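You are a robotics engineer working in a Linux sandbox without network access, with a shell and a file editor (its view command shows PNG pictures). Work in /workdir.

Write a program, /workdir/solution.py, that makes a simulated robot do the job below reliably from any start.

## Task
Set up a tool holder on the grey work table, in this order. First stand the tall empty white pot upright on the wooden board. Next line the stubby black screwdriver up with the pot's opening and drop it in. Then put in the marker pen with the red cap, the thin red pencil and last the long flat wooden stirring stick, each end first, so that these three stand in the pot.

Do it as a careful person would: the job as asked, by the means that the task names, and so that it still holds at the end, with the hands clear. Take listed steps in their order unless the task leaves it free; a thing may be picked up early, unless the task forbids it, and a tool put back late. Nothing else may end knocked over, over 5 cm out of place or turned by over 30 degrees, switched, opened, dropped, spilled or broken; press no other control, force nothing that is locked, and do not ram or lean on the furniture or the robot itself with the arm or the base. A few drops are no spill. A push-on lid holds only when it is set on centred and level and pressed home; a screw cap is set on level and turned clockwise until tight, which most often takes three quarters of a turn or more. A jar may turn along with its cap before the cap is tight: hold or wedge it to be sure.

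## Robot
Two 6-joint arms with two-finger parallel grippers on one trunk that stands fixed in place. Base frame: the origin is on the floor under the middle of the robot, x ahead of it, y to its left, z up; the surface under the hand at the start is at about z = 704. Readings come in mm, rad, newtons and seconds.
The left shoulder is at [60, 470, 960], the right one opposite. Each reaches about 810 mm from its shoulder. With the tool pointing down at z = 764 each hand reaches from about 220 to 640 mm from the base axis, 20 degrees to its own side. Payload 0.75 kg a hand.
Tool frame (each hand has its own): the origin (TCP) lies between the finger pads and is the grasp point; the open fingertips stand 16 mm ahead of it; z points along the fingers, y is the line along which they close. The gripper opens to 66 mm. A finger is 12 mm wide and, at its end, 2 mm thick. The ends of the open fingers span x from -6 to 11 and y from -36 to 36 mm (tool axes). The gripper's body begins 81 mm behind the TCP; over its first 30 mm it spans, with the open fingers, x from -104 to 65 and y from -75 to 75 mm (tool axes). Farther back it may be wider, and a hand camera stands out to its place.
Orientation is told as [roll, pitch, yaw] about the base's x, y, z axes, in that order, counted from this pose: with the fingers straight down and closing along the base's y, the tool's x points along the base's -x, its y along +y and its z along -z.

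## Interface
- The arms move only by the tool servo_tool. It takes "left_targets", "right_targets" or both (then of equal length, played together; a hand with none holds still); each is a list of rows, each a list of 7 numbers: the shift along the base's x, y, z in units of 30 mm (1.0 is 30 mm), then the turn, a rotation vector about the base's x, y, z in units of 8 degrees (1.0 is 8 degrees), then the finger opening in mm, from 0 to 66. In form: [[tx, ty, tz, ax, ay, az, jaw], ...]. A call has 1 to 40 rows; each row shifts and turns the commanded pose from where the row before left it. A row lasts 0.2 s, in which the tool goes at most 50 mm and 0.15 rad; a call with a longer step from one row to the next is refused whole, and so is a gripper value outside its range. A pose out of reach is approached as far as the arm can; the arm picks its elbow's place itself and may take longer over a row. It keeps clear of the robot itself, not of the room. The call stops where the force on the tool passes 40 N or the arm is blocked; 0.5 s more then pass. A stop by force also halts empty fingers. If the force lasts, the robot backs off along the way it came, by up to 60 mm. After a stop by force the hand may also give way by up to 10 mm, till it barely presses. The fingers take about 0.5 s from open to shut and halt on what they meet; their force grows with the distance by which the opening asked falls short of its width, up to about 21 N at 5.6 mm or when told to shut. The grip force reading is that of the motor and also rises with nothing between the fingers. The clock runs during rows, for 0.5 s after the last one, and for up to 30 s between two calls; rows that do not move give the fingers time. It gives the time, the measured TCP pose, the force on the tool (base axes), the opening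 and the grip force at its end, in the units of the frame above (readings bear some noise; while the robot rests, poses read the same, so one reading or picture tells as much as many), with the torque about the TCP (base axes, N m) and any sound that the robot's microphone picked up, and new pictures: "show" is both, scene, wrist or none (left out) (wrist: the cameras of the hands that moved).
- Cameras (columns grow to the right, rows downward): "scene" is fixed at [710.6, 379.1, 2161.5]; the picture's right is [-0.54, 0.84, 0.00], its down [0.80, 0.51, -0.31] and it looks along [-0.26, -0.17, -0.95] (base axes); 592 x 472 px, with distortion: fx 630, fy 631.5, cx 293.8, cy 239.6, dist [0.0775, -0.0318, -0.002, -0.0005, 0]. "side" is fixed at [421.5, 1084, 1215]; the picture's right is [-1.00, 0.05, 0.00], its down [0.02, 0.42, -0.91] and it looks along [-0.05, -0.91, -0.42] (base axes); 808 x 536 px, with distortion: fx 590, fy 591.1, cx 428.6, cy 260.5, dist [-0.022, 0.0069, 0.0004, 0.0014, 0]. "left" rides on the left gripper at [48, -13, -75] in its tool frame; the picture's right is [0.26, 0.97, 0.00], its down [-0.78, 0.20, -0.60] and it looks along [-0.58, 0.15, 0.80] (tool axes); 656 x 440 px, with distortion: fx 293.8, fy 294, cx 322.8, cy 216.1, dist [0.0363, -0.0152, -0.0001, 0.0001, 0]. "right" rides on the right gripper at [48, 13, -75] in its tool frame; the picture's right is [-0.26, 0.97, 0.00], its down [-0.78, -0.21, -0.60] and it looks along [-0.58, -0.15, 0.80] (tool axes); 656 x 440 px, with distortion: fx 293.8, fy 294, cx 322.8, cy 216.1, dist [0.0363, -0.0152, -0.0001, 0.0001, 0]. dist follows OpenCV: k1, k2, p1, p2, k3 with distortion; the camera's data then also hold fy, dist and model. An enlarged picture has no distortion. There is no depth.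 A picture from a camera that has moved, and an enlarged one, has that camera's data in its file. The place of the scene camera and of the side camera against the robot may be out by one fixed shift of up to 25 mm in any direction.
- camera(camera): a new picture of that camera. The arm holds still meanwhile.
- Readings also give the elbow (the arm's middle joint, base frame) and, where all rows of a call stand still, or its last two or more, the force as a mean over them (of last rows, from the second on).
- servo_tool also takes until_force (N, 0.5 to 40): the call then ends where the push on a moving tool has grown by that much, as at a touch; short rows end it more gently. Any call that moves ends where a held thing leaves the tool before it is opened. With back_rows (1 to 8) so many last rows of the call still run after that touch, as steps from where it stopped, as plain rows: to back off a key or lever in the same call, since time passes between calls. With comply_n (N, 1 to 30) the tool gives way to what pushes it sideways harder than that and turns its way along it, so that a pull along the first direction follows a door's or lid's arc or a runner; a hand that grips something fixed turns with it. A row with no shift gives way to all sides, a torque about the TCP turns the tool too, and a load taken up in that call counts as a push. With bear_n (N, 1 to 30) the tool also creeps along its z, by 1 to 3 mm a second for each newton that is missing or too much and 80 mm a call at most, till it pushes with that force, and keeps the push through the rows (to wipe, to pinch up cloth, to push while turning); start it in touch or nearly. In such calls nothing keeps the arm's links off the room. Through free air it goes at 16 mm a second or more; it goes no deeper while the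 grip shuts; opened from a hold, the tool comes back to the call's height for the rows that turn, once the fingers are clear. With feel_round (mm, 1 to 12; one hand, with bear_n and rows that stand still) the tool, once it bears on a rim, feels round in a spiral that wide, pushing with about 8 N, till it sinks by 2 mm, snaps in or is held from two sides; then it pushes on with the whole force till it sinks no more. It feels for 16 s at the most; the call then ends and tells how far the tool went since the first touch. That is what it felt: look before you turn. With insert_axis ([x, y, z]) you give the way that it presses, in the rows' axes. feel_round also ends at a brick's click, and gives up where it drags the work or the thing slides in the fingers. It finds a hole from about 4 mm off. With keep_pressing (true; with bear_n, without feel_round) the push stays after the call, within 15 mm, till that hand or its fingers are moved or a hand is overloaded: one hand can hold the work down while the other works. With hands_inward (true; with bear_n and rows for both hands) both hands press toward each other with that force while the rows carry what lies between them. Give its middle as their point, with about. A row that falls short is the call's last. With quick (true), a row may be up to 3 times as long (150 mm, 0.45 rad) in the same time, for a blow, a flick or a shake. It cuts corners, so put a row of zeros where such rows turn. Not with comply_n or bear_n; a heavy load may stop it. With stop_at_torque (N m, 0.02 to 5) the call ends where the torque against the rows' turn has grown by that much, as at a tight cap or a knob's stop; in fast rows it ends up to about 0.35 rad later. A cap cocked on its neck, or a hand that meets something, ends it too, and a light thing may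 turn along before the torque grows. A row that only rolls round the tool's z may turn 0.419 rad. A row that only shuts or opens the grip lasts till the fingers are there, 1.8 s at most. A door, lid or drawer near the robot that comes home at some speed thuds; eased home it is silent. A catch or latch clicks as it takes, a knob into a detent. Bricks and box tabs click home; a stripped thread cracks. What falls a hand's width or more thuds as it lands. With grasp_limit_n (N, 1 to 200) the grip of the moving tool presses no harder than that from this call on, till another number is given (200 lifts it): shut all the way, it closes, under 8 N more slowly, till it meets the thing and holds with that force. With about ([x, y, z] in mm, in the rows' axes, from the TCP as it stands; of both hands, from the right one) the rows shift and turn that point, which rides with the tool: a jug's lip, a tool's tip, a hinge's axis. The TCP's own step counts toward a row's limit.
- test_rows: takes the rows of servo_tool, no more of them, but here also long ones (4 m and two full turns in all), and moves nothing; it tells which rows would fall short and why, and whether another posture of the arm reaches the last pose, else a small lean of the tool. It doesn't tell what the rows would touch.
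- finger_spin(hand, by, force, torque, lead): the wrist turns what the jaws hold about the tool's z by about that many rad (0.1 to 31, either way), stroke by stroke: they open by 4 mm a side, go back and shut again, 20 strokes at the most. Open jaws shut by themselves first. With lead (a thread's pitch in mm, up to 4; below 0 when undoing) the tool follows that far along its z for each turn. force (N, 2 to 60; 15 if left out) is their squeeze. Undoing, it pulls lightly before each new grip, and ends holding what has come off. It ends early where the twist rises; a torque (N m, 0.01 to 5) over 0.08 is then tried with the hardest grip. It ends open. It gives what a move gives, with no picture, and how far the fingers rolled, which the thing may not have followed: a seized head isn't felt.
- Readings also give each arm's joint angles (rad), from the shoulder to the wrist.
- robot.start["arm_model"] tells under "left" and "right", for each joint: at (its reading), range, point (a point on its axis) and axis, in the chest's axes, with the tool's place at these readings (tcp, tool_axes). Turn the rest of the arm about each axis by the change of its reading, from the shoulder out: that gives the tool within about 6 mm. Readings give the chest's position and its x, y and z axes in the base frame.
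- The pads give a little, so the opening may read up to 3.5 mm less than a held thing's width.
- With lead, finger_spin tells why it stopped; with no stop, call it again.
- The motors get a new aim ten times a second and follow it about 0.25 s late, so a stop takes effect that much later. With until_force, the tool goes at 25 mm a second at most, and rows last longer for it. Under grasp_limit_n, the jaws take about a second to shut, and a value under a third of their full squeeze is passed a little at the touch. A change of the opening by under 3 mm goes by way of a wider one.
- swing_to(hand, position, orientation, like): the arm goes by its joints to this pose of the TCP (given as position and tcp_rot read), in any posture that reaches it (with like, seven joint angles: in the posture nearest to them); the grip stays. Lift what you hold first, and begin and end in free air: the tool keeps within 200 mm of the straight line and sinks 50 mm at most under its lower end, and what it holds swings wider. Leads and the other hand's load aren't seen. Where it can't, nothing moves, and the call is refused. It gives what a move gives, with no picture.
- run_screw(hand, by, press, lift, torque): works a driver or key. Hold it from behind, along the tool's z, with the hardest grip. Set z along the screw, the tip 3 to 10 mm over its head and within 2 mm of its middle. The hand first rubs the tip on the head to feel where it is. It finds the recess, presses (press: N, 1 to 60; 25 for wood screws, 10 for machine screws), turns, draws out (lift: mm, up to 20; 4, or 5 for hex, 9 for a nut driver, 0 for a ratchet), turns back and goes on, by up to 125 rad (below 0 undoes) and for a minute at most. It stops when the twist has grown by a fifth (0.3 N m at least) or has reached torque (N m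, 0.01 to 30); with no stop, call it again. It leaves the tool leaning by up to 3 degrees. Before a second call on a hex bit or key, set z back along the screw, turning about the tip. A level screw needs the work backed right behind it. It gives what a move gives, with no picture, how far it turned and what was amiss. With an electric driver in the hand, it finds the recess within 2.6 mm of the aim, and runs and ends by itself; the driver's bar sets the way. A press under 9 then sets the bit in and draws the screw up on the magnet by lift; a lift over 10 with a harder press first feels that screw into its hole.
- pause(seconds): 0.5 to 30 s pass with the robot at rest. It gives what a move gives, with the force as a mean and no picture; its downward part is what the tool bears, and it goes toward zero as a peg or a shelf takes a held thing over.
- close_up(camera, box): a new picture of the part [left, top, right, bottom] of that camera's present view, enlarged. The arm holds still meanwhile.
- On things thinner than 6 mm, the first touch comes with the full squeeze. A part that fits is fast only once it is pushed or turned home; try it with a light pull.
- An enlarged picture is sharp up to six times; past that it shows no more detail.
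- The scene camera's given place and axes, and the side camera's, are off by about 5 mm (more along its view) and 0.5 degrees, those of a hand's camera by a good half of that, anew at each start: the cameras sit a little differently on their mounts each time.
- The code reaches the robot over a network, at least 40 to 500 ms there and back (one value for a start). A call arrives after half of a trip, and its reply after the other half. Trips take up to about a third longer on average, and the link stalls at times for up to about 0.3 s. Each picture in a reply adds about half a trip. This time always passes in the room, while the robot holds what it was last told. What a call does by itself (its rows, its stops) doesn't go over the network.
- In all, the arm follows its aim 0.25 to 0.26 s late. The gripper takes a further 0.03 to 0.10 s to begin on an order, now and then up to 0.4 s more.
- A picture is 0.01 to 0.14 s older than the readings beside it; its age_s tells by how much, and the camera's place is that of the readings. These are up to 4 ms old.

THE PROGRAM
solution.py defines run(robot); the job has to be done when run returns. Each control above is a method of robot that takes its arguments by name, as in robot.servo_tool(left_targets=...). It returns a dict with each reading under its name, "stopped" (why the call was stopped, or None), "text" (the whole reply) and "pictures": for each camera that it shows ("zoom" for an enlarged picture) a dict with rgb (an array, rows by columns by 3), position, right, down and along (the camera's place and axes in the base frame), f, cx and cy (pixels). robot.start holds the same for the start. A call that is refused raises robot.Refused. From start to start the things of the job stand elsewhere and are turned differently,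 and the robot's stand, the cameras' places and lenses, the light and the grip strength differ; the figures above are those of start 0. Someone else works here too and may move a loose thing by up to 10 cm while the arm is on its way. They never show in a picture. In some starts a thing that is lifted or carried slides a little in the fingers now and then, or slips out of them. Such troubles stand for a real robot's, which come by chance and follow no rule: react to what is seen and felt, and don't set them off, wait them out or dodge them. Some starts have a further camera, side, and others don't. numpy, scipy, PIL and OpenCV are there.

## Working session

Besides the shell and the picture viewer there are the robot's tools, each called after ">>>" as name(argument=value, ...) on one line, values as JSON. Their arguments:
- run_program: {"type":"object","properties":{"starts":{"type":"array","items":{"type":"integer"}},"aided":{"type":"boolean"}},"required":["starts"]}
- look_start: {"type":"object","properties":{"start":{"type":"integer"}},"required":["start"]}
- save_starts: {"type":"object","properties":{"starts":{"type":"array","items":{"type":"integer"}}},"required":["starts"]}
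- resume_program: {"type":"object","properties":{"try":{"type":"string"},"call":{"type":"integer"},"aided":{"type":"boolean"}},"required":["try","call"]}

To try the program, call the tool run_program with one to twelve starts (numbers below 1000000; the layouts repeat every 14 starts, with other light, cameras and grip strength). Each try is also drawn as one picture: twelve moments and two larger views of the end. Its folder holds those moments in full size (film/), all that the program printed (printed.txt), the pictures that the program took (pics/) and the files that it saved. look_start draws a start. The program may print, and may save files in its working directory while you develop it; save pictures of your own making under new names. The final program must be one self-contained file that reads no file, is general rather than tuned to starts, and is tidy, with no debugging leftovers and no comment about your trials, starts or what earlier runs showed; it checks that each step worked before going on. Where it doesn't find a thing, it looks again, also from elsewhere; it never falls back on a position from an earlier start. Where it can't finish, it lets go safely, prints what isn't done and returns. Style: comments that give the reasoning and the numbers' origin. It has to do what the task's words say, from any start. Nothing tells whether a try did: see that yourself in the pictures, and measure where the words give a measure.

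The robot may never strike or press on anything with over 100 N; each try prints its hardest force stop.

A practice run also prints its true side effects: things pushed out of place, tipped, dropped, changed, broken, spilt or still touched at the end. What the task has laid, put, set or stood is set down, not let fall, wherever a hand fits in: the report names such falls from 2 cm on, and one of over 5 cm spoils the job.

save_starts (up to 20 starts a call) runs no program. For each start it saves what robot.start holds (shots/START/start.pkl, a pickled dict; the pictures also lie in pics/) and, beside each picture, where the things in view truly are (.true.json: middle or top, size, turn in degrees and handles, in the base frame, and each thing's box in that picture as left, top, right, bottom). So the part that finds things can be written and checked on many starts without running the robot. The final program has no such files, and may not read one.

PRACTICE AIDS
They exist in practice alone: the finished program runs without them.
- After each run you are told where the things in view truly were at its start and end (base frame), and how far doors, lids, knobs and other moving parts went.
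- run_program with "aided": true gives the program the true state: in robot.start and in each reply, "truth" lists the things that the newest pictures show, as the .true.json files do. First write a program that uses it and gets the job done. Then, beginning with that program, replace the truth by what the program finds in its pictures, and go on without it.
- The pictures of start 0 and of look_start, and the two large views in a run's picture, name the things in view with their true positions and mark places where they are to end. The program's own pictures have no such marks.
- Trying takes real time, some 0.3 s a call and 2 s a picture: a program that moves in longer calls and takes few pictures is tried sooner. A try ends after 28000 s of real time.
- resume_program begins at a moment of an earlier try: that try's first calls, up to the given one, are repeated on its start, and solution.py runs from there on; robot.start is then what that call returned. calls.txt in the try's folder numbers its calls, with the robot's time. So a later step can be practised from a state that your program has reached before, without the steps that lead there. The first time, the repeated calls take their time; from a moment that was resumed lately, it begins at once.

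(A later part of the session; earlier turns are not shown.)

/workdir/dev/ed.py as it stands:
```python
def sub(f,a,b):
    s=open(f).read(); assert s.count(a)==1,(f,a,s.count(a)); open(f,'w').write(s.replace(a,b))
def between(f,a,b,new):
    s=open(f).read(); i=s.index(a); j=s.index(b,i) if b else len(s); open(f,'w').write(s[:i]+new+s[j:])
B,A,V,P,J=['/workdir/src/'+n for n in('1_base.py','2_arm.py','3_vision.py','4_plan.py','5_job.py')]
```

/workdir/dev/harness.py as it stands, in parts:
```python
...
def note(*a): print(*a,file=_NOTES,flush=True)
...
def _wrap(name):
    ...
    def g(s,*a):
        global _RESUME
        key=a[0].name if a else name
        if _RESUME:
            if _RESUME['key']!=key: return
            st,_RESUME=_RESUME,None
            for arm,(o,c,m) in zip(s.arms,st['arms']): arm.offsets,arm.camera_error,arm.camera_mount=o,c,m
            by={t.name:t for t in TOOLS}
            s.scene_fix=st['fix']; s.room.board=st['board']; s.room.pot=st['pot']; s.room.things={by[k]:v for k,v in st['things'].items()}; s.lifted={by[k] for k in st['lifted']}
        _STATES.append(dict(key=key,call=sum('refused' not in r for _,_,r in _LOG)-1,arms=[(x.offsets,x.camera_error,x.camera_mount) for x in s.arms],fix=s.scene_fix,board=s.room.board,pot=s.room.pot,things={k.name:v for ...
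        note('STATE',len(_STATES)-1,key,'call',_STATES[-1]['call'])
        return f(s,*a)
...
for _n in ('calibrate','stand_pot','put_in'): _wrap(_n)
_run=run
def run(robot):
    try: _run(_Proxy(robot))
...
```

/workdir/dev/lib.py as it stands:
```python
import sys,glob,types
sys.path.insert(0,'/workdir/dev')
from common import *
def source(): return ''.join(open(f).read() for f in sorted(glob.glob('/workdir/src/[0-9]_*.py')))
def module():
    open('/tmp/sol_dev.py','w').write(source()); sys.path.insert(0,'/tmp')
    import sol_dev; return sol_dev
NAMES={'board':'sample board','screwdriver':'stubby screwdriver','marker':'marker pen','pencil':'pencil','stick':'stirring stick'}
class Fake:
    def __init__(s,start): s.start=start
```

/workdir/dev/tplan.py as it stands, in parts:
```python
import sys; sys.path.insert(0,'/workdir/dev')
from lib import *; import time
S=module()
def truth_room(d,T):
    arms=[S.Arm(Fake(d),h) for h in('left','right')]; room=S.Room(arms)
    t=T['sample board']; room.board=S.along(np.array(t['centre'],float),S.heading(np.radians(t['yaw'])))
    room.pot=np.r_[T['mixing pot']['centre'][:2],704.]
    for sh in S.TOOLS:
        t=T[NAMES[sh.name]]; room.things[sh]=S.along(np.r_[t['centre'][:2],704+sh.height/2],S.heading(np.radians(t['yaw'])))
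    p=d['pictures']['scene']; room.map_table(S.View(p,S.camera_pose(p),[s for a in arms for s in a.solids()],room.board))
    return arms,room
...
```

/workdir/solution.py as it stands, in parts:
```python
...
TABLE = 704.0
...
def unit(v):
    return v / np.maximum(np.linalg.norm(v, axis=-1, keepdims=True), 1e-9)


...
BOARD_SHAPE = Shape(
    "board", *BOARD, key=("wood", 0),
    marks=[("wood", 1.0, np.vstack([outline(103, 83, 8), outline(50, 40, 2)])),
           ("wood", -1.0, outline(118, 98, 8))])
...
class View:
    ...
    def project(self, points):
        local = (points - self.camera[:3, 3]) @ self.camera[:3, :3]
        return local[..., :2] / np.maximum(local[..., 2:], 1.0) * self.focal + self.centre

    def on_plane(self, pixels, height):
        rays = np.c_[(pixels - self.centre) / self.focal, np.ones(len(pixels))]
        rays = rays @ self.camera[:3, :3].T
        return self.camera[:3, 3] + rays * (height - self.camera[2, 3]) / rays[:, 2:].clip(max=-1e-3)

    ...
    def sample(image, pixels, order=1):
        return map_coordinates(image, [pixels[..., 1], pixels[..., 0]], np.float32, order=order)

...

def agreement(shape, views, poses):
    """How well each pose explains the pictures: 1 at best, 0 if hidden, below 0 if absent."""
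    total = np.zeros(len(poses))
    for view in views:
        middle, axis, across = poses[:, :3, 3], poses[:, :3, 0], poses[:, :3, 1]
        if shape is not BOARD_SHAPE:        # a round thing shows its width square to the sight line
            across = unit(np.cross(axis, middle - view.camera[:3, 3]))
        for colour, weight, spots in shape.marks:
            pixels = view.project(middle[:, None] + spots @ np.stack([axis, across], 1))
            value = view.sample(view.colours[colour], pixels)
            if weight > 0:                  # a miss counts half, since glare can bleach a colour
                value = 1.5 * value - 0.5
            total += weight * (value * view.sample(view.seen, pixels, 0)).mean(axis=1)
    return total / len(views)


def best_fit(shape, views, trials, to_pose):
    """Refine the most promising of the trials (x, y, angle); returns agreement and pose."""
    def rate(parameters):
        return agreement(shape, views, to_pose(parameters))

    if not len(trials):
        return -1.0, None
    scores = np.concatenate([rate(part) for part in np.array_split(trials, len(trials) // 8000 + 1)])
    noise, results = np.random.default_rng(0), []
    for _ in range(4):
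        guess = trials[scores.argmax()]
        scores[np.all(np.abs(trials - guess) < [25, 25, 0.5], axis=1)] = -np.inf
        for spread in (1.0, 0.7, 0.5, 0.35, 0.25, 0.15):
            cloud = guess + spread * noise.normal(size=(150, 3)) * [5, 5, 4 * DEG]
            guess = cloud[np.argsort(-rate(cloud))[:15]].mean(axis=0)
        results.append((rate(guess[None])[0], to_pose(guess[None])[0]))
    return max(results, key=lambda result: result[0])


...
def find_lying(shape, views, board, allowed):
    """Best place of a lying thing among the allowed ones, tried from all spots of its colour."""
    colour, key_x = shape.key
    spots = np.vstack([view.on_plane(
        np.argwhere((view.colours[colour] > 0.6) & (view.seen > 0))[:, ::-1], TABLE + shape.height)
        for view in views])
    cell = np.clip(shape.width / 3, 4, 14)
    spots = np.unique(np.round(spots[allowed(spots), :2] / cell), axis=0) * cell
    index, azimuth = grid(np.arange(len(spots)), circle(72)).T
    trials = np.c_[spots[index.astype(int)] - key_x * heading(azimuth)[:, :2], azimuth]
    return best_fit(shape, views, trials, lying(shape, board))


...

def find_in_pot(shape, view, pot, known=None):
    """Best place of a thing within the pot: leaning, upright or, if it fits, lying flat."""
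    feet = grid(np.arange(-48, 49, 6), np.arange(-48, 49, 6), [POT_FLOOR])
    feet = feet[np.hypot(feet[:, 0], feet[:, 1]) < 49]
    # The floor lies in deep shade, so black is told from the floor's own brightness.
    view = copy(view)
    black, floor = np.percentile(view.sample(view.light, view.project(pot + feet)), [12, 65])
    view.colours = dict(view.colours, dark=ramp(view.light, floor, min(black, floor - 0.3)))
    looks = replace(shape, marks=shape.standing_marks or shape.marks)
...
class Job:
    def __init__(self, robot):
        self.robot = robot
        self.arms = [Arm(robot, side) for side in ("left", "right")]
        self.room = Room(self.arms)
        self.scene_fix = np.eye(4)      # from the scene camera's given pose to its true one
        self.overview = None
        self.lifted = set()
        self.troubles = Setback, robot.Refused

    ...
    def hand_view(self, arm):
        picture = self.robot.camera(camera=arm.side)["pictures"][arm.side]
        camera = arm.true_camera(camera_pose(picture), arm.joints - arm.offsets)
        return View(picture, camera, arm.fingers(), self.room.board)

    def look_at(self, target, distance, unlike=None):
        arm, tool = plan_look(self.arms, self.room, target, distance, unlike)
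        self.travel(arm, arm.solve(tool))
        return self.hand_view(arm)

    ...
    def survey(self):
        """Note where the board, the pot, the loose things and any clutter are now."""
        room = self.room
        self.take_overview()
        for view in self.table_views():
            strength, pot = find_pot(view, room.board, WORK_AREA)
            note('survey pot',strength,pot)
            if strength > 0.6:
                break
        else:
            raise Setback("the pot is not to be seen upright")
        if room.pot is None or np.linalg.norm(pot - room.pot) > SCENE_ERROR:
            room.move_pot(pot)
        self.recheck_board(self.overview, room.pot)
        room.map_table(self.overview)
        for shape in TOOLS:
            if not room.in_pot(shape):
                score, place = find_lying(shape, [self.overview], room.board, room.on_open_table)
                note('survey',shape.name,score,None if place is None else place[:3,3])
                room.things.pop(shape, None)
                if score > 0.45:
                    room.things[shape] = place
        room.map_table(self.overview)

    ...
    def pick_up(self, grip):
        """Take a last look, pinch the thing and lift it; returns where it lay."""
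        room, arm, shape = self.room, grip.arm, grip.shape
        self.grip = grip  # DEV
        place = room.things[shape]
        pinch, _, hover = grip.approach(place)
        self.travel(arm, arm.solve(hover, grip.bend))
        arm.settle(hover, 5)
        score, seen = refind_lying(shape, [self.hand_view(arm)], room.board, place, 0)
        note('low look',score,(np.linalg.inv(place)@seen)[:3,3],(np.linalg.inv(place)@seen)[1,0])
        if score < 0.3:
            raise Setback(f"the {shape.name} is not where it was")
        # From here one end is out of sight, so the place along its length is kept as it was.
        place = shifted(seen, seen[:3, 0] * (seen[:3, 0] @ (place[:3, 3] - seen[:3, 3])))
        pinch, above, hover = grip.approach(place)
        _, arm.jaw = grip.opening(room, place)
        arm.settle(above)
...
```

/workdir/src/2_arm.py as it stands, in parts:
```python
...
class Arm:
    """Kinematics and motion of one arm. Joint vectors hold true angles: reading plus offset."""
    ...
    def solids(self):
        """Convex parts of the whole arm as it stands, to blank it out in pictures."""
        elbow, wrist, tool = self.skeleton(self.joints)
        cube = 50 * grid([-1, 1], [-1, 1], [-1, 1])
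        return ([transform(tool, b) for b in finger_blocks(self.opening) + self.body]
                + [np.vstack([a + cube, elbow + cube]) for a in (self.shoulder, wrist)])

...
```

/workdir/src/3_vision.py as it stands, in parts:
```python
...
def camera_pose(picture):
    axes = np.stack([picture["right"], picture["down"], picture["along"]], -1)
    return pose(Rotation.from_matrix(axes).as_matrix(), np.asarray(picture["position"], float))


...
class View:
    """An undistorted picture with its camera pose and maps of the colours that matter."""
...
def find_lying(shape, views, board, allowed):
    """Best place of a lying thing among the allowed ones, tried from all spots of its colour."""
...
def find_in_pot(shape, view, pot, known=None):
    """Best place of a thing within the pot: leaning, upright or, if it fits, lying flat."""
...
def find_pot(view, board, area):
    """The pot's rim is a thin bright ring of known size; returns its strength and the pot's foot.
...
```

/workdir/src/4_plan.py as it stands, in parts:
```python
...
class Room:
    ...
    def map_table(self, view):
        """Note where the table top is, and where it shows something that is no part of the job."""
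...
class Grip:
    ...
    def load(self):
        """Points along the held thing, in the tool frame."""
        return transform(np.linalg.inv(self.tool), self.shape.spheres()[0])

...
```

```bash
cd /workdir; cat > /tmp/e.py <<'EOF'
import sys,re; sys.path.insert(0,'/workdir/dev')
from ed import *
between(V,"def agreement(","def best_fit(",'''def agreement(shape, view, poses):
    """How well each pose explains the picture: 1 at best, 0 if hidden, below 0 if absent."""
    middle, axis, across = poses[:, :3, 3], poses[:, :3, 0], poses[:, :3, 1]
    if shape is not BOARD_SHAPE:        # a round thing shows its width square to the sight line
        across = unit(np.cross(axis, middle - view.camera[:3, 3]))
    total = np.zeros(len(poses))
    for colour, weight, spots in shape.marks:
        pixels = view.project(middle[:, None] + spots @ np.stack([axis, across], 1))
        value = view.sample(view.colours[colour], pixels)
        if weight > 0:                  # a miss counts half, since glare can bleach a colour
            value = 1.5 * value - 0.5
        total += weight * (value * view.sample(view.seen, pixels, 0)).mean(axis=1)
    return total


''')
between(V,"    spots = np.vstack([view.on_plane(","    cell = np.clip(shape.width",'''    pixels = np.argwhere((view.colours[colour] > 0.6) & (view.seen > 0))[:, ::-1]
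    spots = view.on_plane(pixels, TABLE + shape.height)
''')
for f in (V,J):
    s=open(f).read()
    s=s.replace('[view]','view').replace('[self.overview]','self.overview').replace('[close]','close').replace('[self.hand_view(arm)]','self.hand_view(arm)')
    if f==V: s=s.replace('shape, views,','shape, view,')
    open(f,'w').write(s)
H='/workdir/dev/harness.py'
sub(H,"_run=run\n",'''def _after(owner,name,report,before=None):
    f=owner[name] if isinstance(owner,dict) else getattr(owner,name)
    def g(*a,**k):
        import sys; who=sys._getframe(1).f_code.co_name
        if before: before(who,*a)
        r=f(*a,**k); report(who,r,*a); return r
    owner.__setitem__(name,g) if isinstance(owner,dict) else setattr(owner,name,g)
def _pl(p): return '' if p is None else '%s %s'%(p[:3,3],p[:3,0])
_G=globals()
_after(_G,'find_pot',lambda w,r,*a: note('survey pot' if w=='survey' else 'refind pot' if w=='refind_pot' else 'hover pot',*r))
_after(_G,'find_lying',lambda w,r,s,*a: note('survey' if w in('survey','recheck_board') else w,s.name,r[0],_pl(r[1])))
_after(_G,'refind_lying',lambda w,r,s,v,b,p,*a: note('low look',s.name,r[0],(np.linalg.inv(p)@r[1])[:3,3]))
_after(_G,'find_in_pot',lambda w,r,s,*a: note('in pot',s.name,r[0],_pl(r[1])))
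_after(_G,'plan_regrip',lambda w,r,*a: note('REGRIP?',r[0],_pl(r[2])))
_after(_G,'plan_grip',lambda w,r,a,room,s: note('PLAN',s.name,*(['none'] if r[1] is None else [r[1].arm.side,'cost %.2f'%r[0],'end',r[1].end,'slant %.0f lean %.0f'%tuple(np.degrees(np.arcsin((room.things[s]@r[1].tool)[2,:2]))),'goal',_pl(r[2]@np.linalg.inv(r[1].tool))])))
_after(Arm,'lower',lambda w,r,*a: note({'lower_into_pot':'insert','pick_up':'touch'}.get(w,w),r))
_after(Job,'pick_up',lambda *a: None,lambda w,j,g: setattr(j,'grip',g))
def print(*a,**k):
    _builtins.print(*a,**k)
    if not k: note('!!!!!',*a)
_run=run
''')
sub(H,"        note('STATE',len","        note('=====',key); note('STATE',len")
EOF
python3 /tmp/e.py; awk 'length>100{print FILENAME": "FNR": "length}' src/*.py
cat > dev/final.sh <<'EOF'
cd /workdir; cat src/[0-9]_*.py > solution.py; python3 -c "import ast;ast.parse(open('/workdir/solution.py').read())"
EOF
sh dev/final.sh
cat > dev/lint.py <<'EOF'
import ast,re,builtins,symtable
src=open('/workdir/solution.py').read(); t=ast.parse(src)
names=[n.id for n in ast.walk(t) if isinstance(n,ast.Name) and isinstance(n.ctx,ast.Load)]+[n.attr for n in ast.walk(t) if isinstance(n,ast.Attribute) and isinstance(n.ctx,ast.Load)]
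top=symtable.symtable(src,'s','exec')
for s in top.get_symbols():
    if (s.is_assigned() or s.is_imported()) and s.get_name() not in names: print('unused global',s.get_name())
defined={s.get_name() for s in top.get_symbols() if s.is_assigned() or s.is_imported()}|set(dir(builtins))
def walk(tab):
    for s in tab.get_symbols():
        if s.is_global() and s.is_referenced() and s.get_name() not in defined: print('undefined',s.get_name(),tab.get_name())
    for c in tab.get_children(): walk(c)
walk(top)
for f in ast.walk(t):
    if isinstance(f,ast.FunctionDef):
        if f.name not in names and not f.name.startswith('__'): print('unused function',f.name)
        loads={n.id for n in ast.walk(f) if isinstance(n,ast.Name) and isinstance(n.ctx,ast.Load)}
        for n in ast.walk(f):
            if isinstance(n,ast.Name) and isinstance(n.ctx,ast.Store) and n.id not in loads and n.id!='_': print('unused local',f.name,n.id)
        for a in f.args.args:
            if a.arg not in loads and a.arg!='self': print('unused arg',f.name,a.arg)
L=src.split('\n')
for i,l in enumerate(L):
    if len(l)>100 or l!=l.rstrip(): print('line',i+1,len(l))
    if re.match(r'(def |class |@|# ---)',l) and not L[i-1].startswith('@') and not(L[i-1]=='' and (L[i-2]=='' or L[i-2].startswith('# ---'))): print('spacing',i+1,l)
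EOF
python3 dev/lint.py; wc solution.py
```

```text
unused global run
unused function run
spacing 480 # ------------------------------------------------------------------------------------ vision
spacing 1149 # --------------------------------------------------------------------------------------- job
 1576  9854 78590 solution.py
```

```bash
cd /workdir; python3 - <<'EOF'
import glob
for i,f in enumerate(sorted(glob.glob('src/[0-9]_*.py'))):
    s=open(f).read().strip('\n')+'\n'
    open(f,'w').write(('\n\n' if i else '')+s)
EOF
sh dev/final.sh; python3 dev/lint.py; cat dev/tplan.py | head -40; cat dev/replay.py | head -50
```

```text
unused global run
unused function run
import sys; sys.path.insert(0,'/workdir/dev')
from lib import *; import time
S=module()
def truth_room(d,T):
    arms=[S.Arm(Fake(d),h) for h in('left','right')]; room=S.Room(arms)
    t=T['sample board']; room.board=S.along(np.array(t['centre'],float),S.heading(np.radians(t['yaw'])))
    room.pot=np.r_[T['mixing pot']['centre'][:2],704.]
    for sh in S.TOOLS:
        t=T[NAMES[sh.name]]; room.things[sh]=S.along(np.r_[t['centre'][:2],704+sh.height/2],S.heading(np.radians(t['yaw'])))
    p=d['pictures']['scene']; room.map_table(S.View(p,S.camera_pose(p),[s for a in arms for s in a.solids()],room.board))
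    return arms,room
def play(arms,room):
    for sh in S.TOOLS:
        t0=time.time()
        c,g,rel=S.plan_grip(arms,room,sh)
        if c>S.AWKWARD:
            c2,g2,spot=S.plan_regrip(arms,room,sh)
            print('   regrip? %.1f %.1f'%(c,c2),room.things[sh][:2,3],room.things[sh][:2,0],None if spot is None else (spot[:2,3],spot[:2,0]))
            if c2+1.0<c: room.things[sh]=spot; c,g,rel=S.plan_grip(arms,room,sh)
        if g is None: print('   !!!',sh.name); del room.things[sh]; continue
        pick=room.things[sh]@g.tool; P=rel@np.linalg.inv(g.tool)
        hand=g.arm.hand_points(sh.width+12,11); cs,rs=sh.spheres()
        print('  ',sh.name[:3],g.arm.side[0],'c%.2f'%c,'slant %.0f'%np.degrees(np.arcsin(pick[2,0])),'cl %.0f'%room.clearance(S.transform(pick,g.arm.hand_points(sh.width+26,11)),sh),g.arm.solve(pick),g.arm.solve(rel),'tilt %.0f'%np.degrees(np.arccos(abs(P[2,0]))),'az %.0f'%np.degrees(np.arctan2(P[1,0]*P[2,0],P[0,0]*P[2,0])),'roll %.0f'%np.degrees(np.arcsin(abs(P[2,1])/np.hypot(P[2,1],P[2,2]))),'z %.0f'%(P[2,3]-room.pot[2]),'gap %.0f'%room.clearance(S.transform(rel,hand),sh),'foot %.0f'%(room.from_things(S.transform(P,cs),sh)-rs).min(),'%.1fs'%(time.time()-t0))
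        if sh is S.SCREWDRIVER: P=S.along(room.pot+[0,0,20],S.unit(P[:3,0]*[1,1,0]))
        room.things[sh]=P
if __name__=='__main__':
  for s in map(int,sys.argv[1:]):
    d,T=load(s); arms,room=truth_room(d,T); t0=time.time()
    for a in arms: S.plan_calibration(a,room)
    arm,f,l,tg=S.plan_pot(arms,room)
    print(s,'pot',arm.side,tg,arm.solve(S.shifted(f,room.pot)),arm.solve(S.shifted(l,tg)),'off %.0f'%np.linalg.norm(tg[:2]-room.board[:2,3]),'%.1fs'%(time.time()-t0))
    room.pot=tg; play(arms,room)
import sys,pickle
log,V=pickle.load(open('/workdir/runs/%s/log.pkl'%sys.argv[1],'rb')); a,b=map(int,sys.argv[2:4])
calls=[]
for n,k,r in log[a:b]:
    if n=='servo_tool':
        (key,rows),=k.items()
        for i in range(0,len(rows),4): calls.append((n,{key:rows[i:i+4]}))
    elif n=='swing_to' and 'refused' not in r: calls.append((n,k))
print('resume at call',sum('refused' not in r for _,_,r in log[:a])-1)
open('/workdir/solution.py','w').write('''CALLS=%r
def run(robot):
    last={}
    for n,k in CALLS:
        r=getattr(robot,n)(**k); h=k.get('hand') or list(k)[0].split('_')[0]
        c=robot.camera(camera='scene'); out=[]
        for t in c['truth']:
            if any(w in t['name'] for w in('mixing pot','screwdriver','pen','stick')):
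                key=(tuple(int(x) for x in t['centre']),t.get('yaw'),t.get('tilt'),t.get('foot_top_z'))
                if last.get(t['name'])!=key: out.append('%%s %%s'%%(t['name'].split()[-1],key)); last[t['name']]=key
        print(r[h+'_position'],r[h+'_ft_force'],*out)
'''%calls)
```

```bash
cd /workdir; cat dev/lib.py; cat > /tmp/t.py <<'EOF'
import sys; sys.path.insert(0,'/workdir/dev')
from tplan import *
d,T=load(0); arms,room=truth_room(d,T)
p=dict(d['pictures']['scene']); 
for val in (0,128,255):
    p['rgb']=np.full_like(d['pictures']['scene']['rgb'],val)
    v=S.View(p,S.camera_pose(p),[],room.board)
    print(val,[S.find_lying(s,v,room.board,room.on_open_table)[0] for s in S.TOOLS+(S.BOARD_SHAPE,)],S.find_pot(v,room.board,S.WORK_AREA),[S.find_in_pot(s,v,room.pot)[0] for s in S.TOOLS])
    room.map_table(v)
import glob
for s in sorted(int(x.split('/')[-1]) for x in glob.glob('shots/*')):
    d,T=load(s); arms=[S.Arm(Fake(d),h) for h in('left','right')]; p=d['pictures']['scene']
    v=S.View(p,S.camera_pose(p),[x for a in arms for x in a.solids()])
    print(s,'%.2f'%S.find_lying(S.BOARD_SHAPE,v,None,S.in_work_area)[0],end='; ')
EOF
python3 /tmp/t.py
```

```text
import sys,glob,types
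sys.path.insert(0,'/workdir/dev')
from common import *
def source(): return ''.join(open(f).read() for f in sorted(glob.glob('/workdir/src/[0-9]_*.py')))
def module():
    open('/tmp/sol_dev.py','w').write(source()); sys.path.insert(0,'/tmp')
    import sol_dev; return sol_dev
NAMES={'board':'sample board','screwdriver':'stubby screwdriver','marker':'marker pen','pencil':'pencil','stick':'stirring stick'}
class Fake:
    def __init__(s,start): s.start=start
0 [-1.0, -1.0, -1.0, -1.0, -1.0] (np.float32(0.0), array([ 210., -760.,  704.])) [np.float64(-0.5000000149011612), np.float64(-0.2750000059604645), np.float64(-0.4999999888241291), np.float64(-0.5)]
128 [-1.0, -1.0, -1.0, -1.0, -1.0] (np.float32(0.23895761), array([ 210., -712.,  704.])) [np.float64(-0.5000000149011612), np.float64(-0.2750000059604645), np.float64(-0.4999999888241291), np.float64(-0.5)]
255 [-1.0, -1.0, -1.0, -1.0, -1.0] (np.float32(0.2411318), array([ 210., -712.,  704.])) [np.float64(-0.5000000149011612), np.float64(-0.2750000059604645), np.float64(-0.4999999888241291), np.float64(-0.5)]
0 1.00; 1 1.00; 2 0.90; 3 0.75; 4 1.00; 5 1.00; 6 1.00; 7 0.88; 8 1.00; 9 1.00; 10 0.95; 11 1.00; 12 1.00; 13 1.00; 14 0.79; 15 1.00; 16 0.65; 17 1.00; 18 0.80; 19 0.85; 
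```

>>> run_program(starts=[48,49,50,51,52,53,54,55])

```text
start 48: the program ran to its end; ended at 411 s after 331 calls; force stops 0; side effects: none; picture: runs/017_start48/film.png
truly, at the start (base frame, mm): mixing pot middle [486.0, 91.0, 769.0], turned 78.0 degrees; sample board middle [407.0, -137.0, 710.0], turned 2.0 degrees; stubby screwdriver middle [476.0, -505.0, 720.0], turned -134.0 degrees; marker pen middle [555.0, -293.0, 713.0], turned 162.0 degrees; pencil middle [361.0, -325.0, 708.0], turned -144.0 degrees; stirring stick middle [482.0, 283.0, 708.0], turned 10.0 degrees
truly, at the end (base frame, mm): mixing pot middle [404.0, -143.0, 781.0], turned 76.0 degrees; sample board middle [407.0, -137.0, 710.0], turned 2.0 degrees; stubby screwdriver middle [404.0, -147.0, 736.0], turned 115.0 degrees; marker pen middle [414.0, -106.0, 787.0], turned 76.0 degrees; pencil middle [457.0, -143.0, 805.0], turned 3.0 degrees; stirring stick middle [344.0, -129.0, 850.0], turned -17.0 degrees; lifter lever middle [408.0, -650.0, 766.0], turned to 48.0 degrees (shut 48.0, open 0.0); suction lifter middle [430.0, -650.0, 760.0], turned -90.0 degrees
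truly, parts that move: lifter lever turns from 48 (shut) to 0 (open) degrees: 48 at the start, 48 to 48 on the way, 48 at the end

start 49: the program ran to its end; ended at 419 s after 353 calls; force stops 0; side effects: none; picture: runs/017_start49/film.png
truly, at the start (base frame, mm): mixing pot middle [418.0, 339.0, 769.0], turned 97.0 degrees; sample board middle [345.0, 134.0, 710.0], turned 170.0 degrees; stubby screwdriver middle [305.0, -129.0, 720.0], turned -103.0 degrees; marker pen middle [389.0, -24.0, 713.0], turned 171.0 degrees; pencil middle [474.0, -193.0, 708.0], turned -103.0 degrees; stirring stick middle [359.0, 495.0, 708.0], turned -11.0 degrees
truly, at the end (base frame, mm): mixing pot middle [344.0, 139.0, 781.0], turned 100.0 degrees; sample board middle [345.0, 134.0, 710.0], turned 170.0 degrees; stubby screwdriver middle [332.0, 146.0, 732.0], turned -107.0 degrees; marker pen middle [383.0, 130.0, 787.0], turned -16.0 degrees; pencil middle [291.0, 141.0, 805.0], turned 163.0 degrees; stirring stick middle [353.0, 89.0, 831.0], turned -83.0 degrees; lifter lever middle [359.0, -600.0, 766.0], turned to 48.0 degrees (shut 48.0, open 0.0); suction lifter middle [380.0, -600.0, 760.0], turned -90.0 degrees
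truly, parts that move: lifter lever turns from 48 (shut) to 0 (open) degrees: 48 at the start, 48 to 48 on the way, 48 at the end
Setback while putting in the screwdriver: stopped in row 3 (right hand): the held thing left the tool; the commanded pose is now the measured one
Setback while putting in the screwdriver: stopped in row 3 (right hand): the held thing left the tool; the commanded pose is now the measured one

start 50: the program ran to its end; ended at 462 s after 319 calls; force stops 0; side effects: none; picture: runs/017_start50/film.png
truly, at the start (base frame, mm): mixing pot middle [427.0, 238.0, 769.0], turned 2.0 degrees; sample board middle [550.0, 37.0, 710.0], turned -12.0 degrees; stubby screwdriver middle [390.0, -435.0, 720.0], turned 63.0 degrees; marker pen middle [458.0, -258.0, 713.0], turned 177.0 degrees; pencil middle [463.0, -198.0, 708.0], turned 5.0 degrees; stirring stick middle [550.0, 337.0, 708.0], turned -1.0 degrees
truly, at the end (base frame, mm): mixing pot middle [544.0, 47.0, 781.0], turned 3.0 degrees; sample board middle [550.0, 37.0, 710.0], turned -12.0 degrees; stubby screwdriver middle [545.0, 49.0, 736.0], turned -91.0 degrees; marker pen middle [504.0, 32.0, 788.0], turned -165.0 degrees; pencil middle [540.0, -6.0, 805.0], turned 101.0 degrees; stirring stick middle [597.0, 31.0, 835.0], turned 166.0 degrees; lifter lever middle [458.0, -700.0, 766.0], turned to 48.0 degrees (shut 48.0, open 0.0); suction lifter middle [480.0, -700.0, 760.0], turned -90.0 degrees
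truly, parts that move: lifter lever turns from 48 (shut) to 0 (open) degrees: 48 at the start, 48 to 48 on the way, 48 at the end

start 51: the program ran to its end; ended at 501 s after 429 calls; force stops 0; side effects: none; picture: runs/017_start51/film.png
truly, at the start (base frame, mm): mixing pot middle [460.0, 213.0, 769.0], turned -131.0 degrees; sample board middle [442.0, -13.0, 710.0], turned 4.0 degrees; stubby screwdriver middle [335.0, -377.0, 720.0], turned -41.0 degrees; marker pen middle [554.0, -194.0, 713.0], turned -61.0 degrees; pencil middle [365.0, -202.0, 708.0], turned -49.0 degrees; stirring stick middle [411.0, 364.0, 708.0], turned -8.0 degrees; tiling sponge middle [680.0, 325.0, 727.0]
truly, at the end (base frame, mm): mixing pot middle [449.0, -32.0, 781.0], turned -137.0 degrees; sample board middle [442.0, -13.0, 710.0], turned 4.0 degrees; stubby screwdriver middle [438.0, -39.0, 734.0], turned 116.0 degrees; marker pen middle [465.0, 5.0, 788.0], turned 57.0 degrees; pencil middle [498.0, -44.0, 805.0], turned -7.0 degrees; stirring stick middle [391.0, -37.0, 838.0], turned -176.0 degrees
Setback while putting in the screwdriver: the screwdriver is not where it was
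Setback while putting in the marker: stopped (right hand): the held thing left the tool; the commanded pose is now the measured one

start 52: the program ran to its end; ended at 422 s after 316 calls; force stops 0; side effects: none; picture: runs/017_start52/film.png
truly, at the start (base frame, mm): mixing pot middle [378.0, 102.0, 769.0], turned 111.0 degrees; sample board middle [388.0, -146.0, 710.0], turned -76.0 degrees; stubby screwdriver middle [491.0, -536.0, 720.0], turned 80.0 degrees; marker pen middle [418.0, -383.0, 713.0], turned 1.0 degrees; pencil middle [384.0, -516.0, 708.0], turned -43.0 degrees; stirring stick middle [473.0, 360.0, 708.0], turned 116.0 degrees
truly, at the end (base frame, mm): mixing pot middle [375.0, -141.0, 781.0], turned 117.0 degrees; sample board middle [388.0, -146.0, 710.0], turned -76.0 degrees; stubby screwdriver middle [374.0, -135.0, 736.0], turned -29.0 degrees; marker pen middle [389.0, -180.0, 787.0], turned 104.0 degrees; pencil middle [418.0, -118.0, 804.0], turned -157.0 degrees; stirring stick middle [395.0, -87.0, 839.0], turned 73.0 degrees; lifter lever middle [359.0, -650.0, 766.0], turned to 48.0 degrees (shut 48.0, open 0.0); suction lifter middle [380.0, -650.0, 760.0], turned -90.0 degrees
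truly, parts that move: lifter lever turns from 48 (shut) to 0 (open) degrees: 48 at the start, 48 to 48 on the way, 48 at the end
Setback while putting in the stick: the stick is not where it was

start 53: the program ran to its end; ended at 389 s after 340 calls; force stops 0; side effects: none; picture: runs/017_start53/film.png
truly, at the start (base frame, mm): mixing pot middle [386.0, 234.0, 769.0], turned -111.0 degrees; sample board middle [384.0, -40.0, 710.0], turned -22.0 degrees; stubby screwdriver middle [485.0, -446.0, 720.0], turned 116.0 degrees; marker pen middle [315.0, -263.0, 713.0], turned 98.0 degrees; pencil middle [522.0, -279.0, 708.0], turned 76.0 degrees; stirring stick middle [453.0, 461.0, 708.0], turned 38.0 degrees
truly, at the end (base frame, mm): mixing pot middle [388.0, -57.0, 781.0], turned -115.0 degrees; sample board middle [384.0, -40.0, 710.0], turned -22.0 degrees; stubby screwdriver middle [392.0, -60.0, 736.0], turned 117.0 degrees; marker pen middle [357.0, -51.0, 787.0], turned 146.0 degrees; pencil middle [430.0, -32.0, 804.0], turned -150.0 degrees; stirring stick middle [400.0, -2.0, 840.0], turned -90.0 degrees; lifter lever middle [359.0, -600.0, 766.0], turned to 48.0 degrees (shut 48.0, open 0.0); suction lifter middle [380.0, -600.0, 760.0], turned -90.0 degrees
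truly, parts that move: lifter lever turns from 48 (shut) to 0 (open) degrees: 48 at the start, 48 to 48 on the way, 48 at the end

start 54: the program ran to its end; ended at 395 s after 317 calls; force stops 0; side effects: none; picture: runs/017_start54/film.png
truly, at the start (base frame, mm): mixing pot middle [424.0, 144.0, 769.0], turned -7.0 degrees; sample board middle [462.0, -81.0, 710.0], turned -18.0 degrees; stubby screwdriver middle [424.0, -487.0, 720.0], turned 55.0 degrees; marker pen middle [332.0, -227.0, 713.0], turned -180.0 degrees; pencil middle [351.0, -327.0, 708.0], turned 13.0 degrees; stirring stick middle [325.0, 360.0, 708.0], turned 57.0 degrees
truly, at the end (base frame, mm): mixing pot middle [460.0, -82.0, 781.0], turned 27.0 degrees; sample board middle [462.0, -81.0, 710.0], turned -18.0 degrees; stubby screwdriver middle [460.0, -87.0, 737.0], turned 109.0 degrees; marker pen middle [423.0, -66.0, 787.0], turned -23.0 degrees; pencil middle [507.0, -70.0, 804.0], turned 16.0 degrees; stirring stick middle [481.0, -29.0, 839.0], turned 77.0 degrees; lifter lever middle [358.0, -650.0, 766.0], turned to 48.0 degrees (shut 48.0, open 0.0); suction lifter middle [380.0, -650.0, 760.0], turned -90.0 degrees
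truly, parts that move: lifter lever turns from 48 (shut) to 0 (open) degrees: 48 at the start, 48 to 48 on the way, 48 at the end

start 55: the program ran to its end; ended at 417 s after 319 calls; force stops 0; side effects: none; picture: runs/017_start55/film.png
truly, at the start (base frame, mm): mixing pot middle [375.0, 244.0, 769.0], turned -174.0 degrees; sample board middle [400.0, 47.0, 710.0], turned 173.0 degrees; stubby screwdriver middle [352.0, -345.0, 720.0], turned -113.0 degrees; marker pen middle [355.0, -146.0, 713.0], turned -47.0 degrees; pencil middle [343.0, -235.0, 708.0], turned -8.0 degrees; stirring stick middle [458.0, 413.0, 708.0], turned 29.0 degrees
truly, at the end (base frame, mm): mixing pot middle [388.0, 52.0, 781.0], turned -171.0 degrees; sample board middle [400.0, 47.0, 710.0], turned 173.0 degrees; stubby screwdriver middle [382.0, 49.0, 736.0], turned -23.0 degrees; marker pen middle [402.0, 89.0, 787.0], turned -101.0 degrees; pencil middle [411.0, 58.0, 789.0], turned 81.0 degrees; stirring stick middle [366.0, 2.0, 835.0], turned 69.0 degrees; lifter lever middle [358.0, -600.0, 766.0], turned to 48.0 degrees (shut 48.0, open 0.0); suction lifter middle [380.0, -600.0, 760.0], turned -90.0 degrees
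truly, parts that move: lifter lever turns from 48 (shut) to 0 (open) degrees: 48 at the start, 48 to 48 on the way, 48 at the end
```

```bash
cd /workdir; cp solution.py bak/final_017.py; cp -r src bak/src_017; ls runs/017_start48 runs/017_start48/pics | tail -50 | tr '\n' ' '; echo; ls runs/017_start55/pics | grep png | tail -20 | tr '\n' ' '; cat dev/mont.py; tail -25 runs/017_start48/calls.txt | cut -c1-200
```

```text
091_zoom.json 091_zoom.png 116_right.json 116_right.png 120_scene.json 120_scene.png 123_right.json 123_right.png 128_right.json 128_right.png 147_zoom.json 147_zoom.png 169_right.json 169_right.png 172_scene.json 172_scene.png 176_right.json 176_right.png 180_right.json 180_right.png 210_scene.json 210_scene.png 214_right.json 214_right.png 218_right.json 218_right.png 237_zoom.json 237_zoom.png 262_right.json 262_right.png 266_scene.json 266_scene.png 269_right.json 269_right.png 273_right.json 273_right.png 289_zoom.json 289_zoom.png 311_right.json 311_right.png 314_scene.json 314_scene.png 318_left.json 318_left.png 323_left.json 323_left.png 342_zoom.json 342_zoom.png 367_right.json 367_right.png 
118_scene.png 121_right.png 125_right.png 145_zoom.png 172_left.png 176_scene.png 179_right.png 186_right.png 207_zoom.png 239_left.png 243_scene.png 246_right.png 249_right.png 267_zoom.png 298_left.png 302_scene.png 305_left.png 310_left.png 332_zoom.png 356_left.png import sys,cv2,numpy as np
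def mont(files,out,cols=3,w=640,h=480,labels=None):
    ims=[]
    for i,f in enumerate(files):
        im=cv2.imread(f) if isinstance(f,str) else f
        if im is None: im=np.zeros((h,w,3),np.uint8)
        s=min(w/im.shape[1],h/im.shape[0])
        im=cv2.resize(im,None,fx=s,fy=s,interpolation=cv2.INTER_AREA if s<1 else cv2.INTER_CUBIC)
        c=np.zeros((h,w,3),np.uint8); c[:min(h,im.shape[0]),:min(w,im.shape[1])]=im[:h,:w]
        lab=labels[i] if labels else (f[-40:] if isinstance(f,str) else str(i))
        cv2.putText(c,lab,(5,15),0,0.5,(0,255,255),1)
        ims.append(c)
    while len(ims)%cols: ims.append(np.zeros((h,w,3),np.uint8))
    cv2.imwrite(out,np.vstack([np.hstack(ims[i:i+cols]) for i in range(0,len(ims),cols)]))
if __name__=='__main__':
    mont(sys.argv[3:],sys.argv[1],int(sys.argv[2]))
307 380.4 s servo_tool
308 381.4 s servo_tool
309 382.2 s servo_tool
310 383.5 s servo_tool
311 384.7 s servo_tool
312 385.8 s servo_tool
313 386.6 s servo_tool
314 388.1 s servo_tool
315 389.1 s servo_tool
316 390.2 s servo_tool
317 391.3 s servo_tool
318 393.3 s servo_tool
319 394.8 s servo_tool
320 396.4 s servo_tool
321 397.9 s swing_to
322 399.3 s swing_to
323 400.7 s swing_to
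324 402.0 s swing_to
325 403.3 s swing_to
326 404.5 s swing_to
327 405.8 s swing_to
328 405.9 s camera
329 408.6 s swing_to
330 409.9 s swing_to
331 411.1 s swing_to
```

View /workdir/runs/017_start48/film.png

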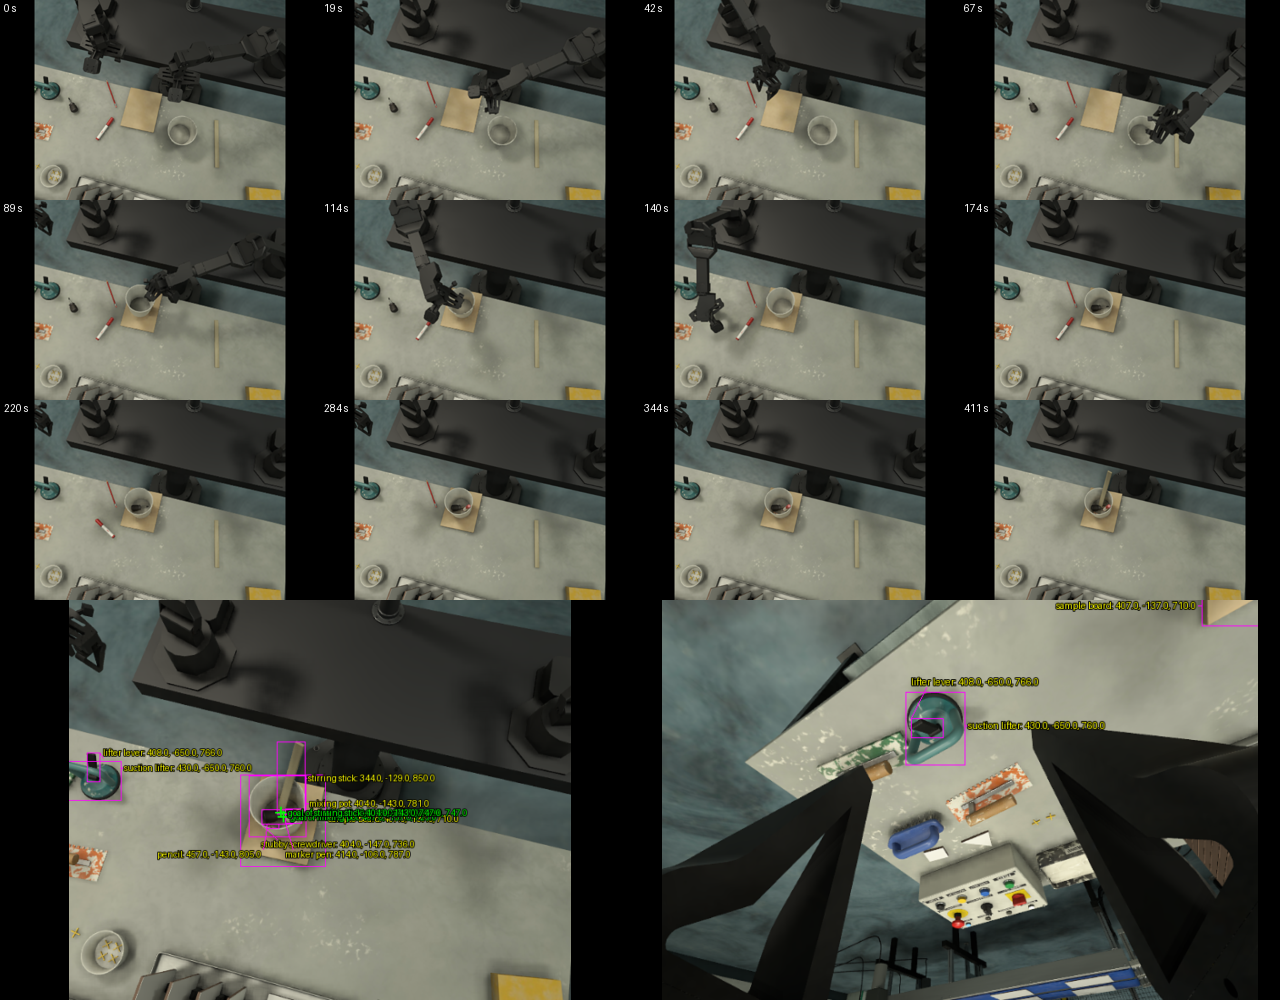

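```bash
cd /workdir; python3 dev/mont.py /tmp/m.png 3 runs/017_start48/pics/{311_right,342_zoom,367_right}.png runs/017_start55/pics/{239_left,298_left,356_left}.png
```

```text
(no output)
```

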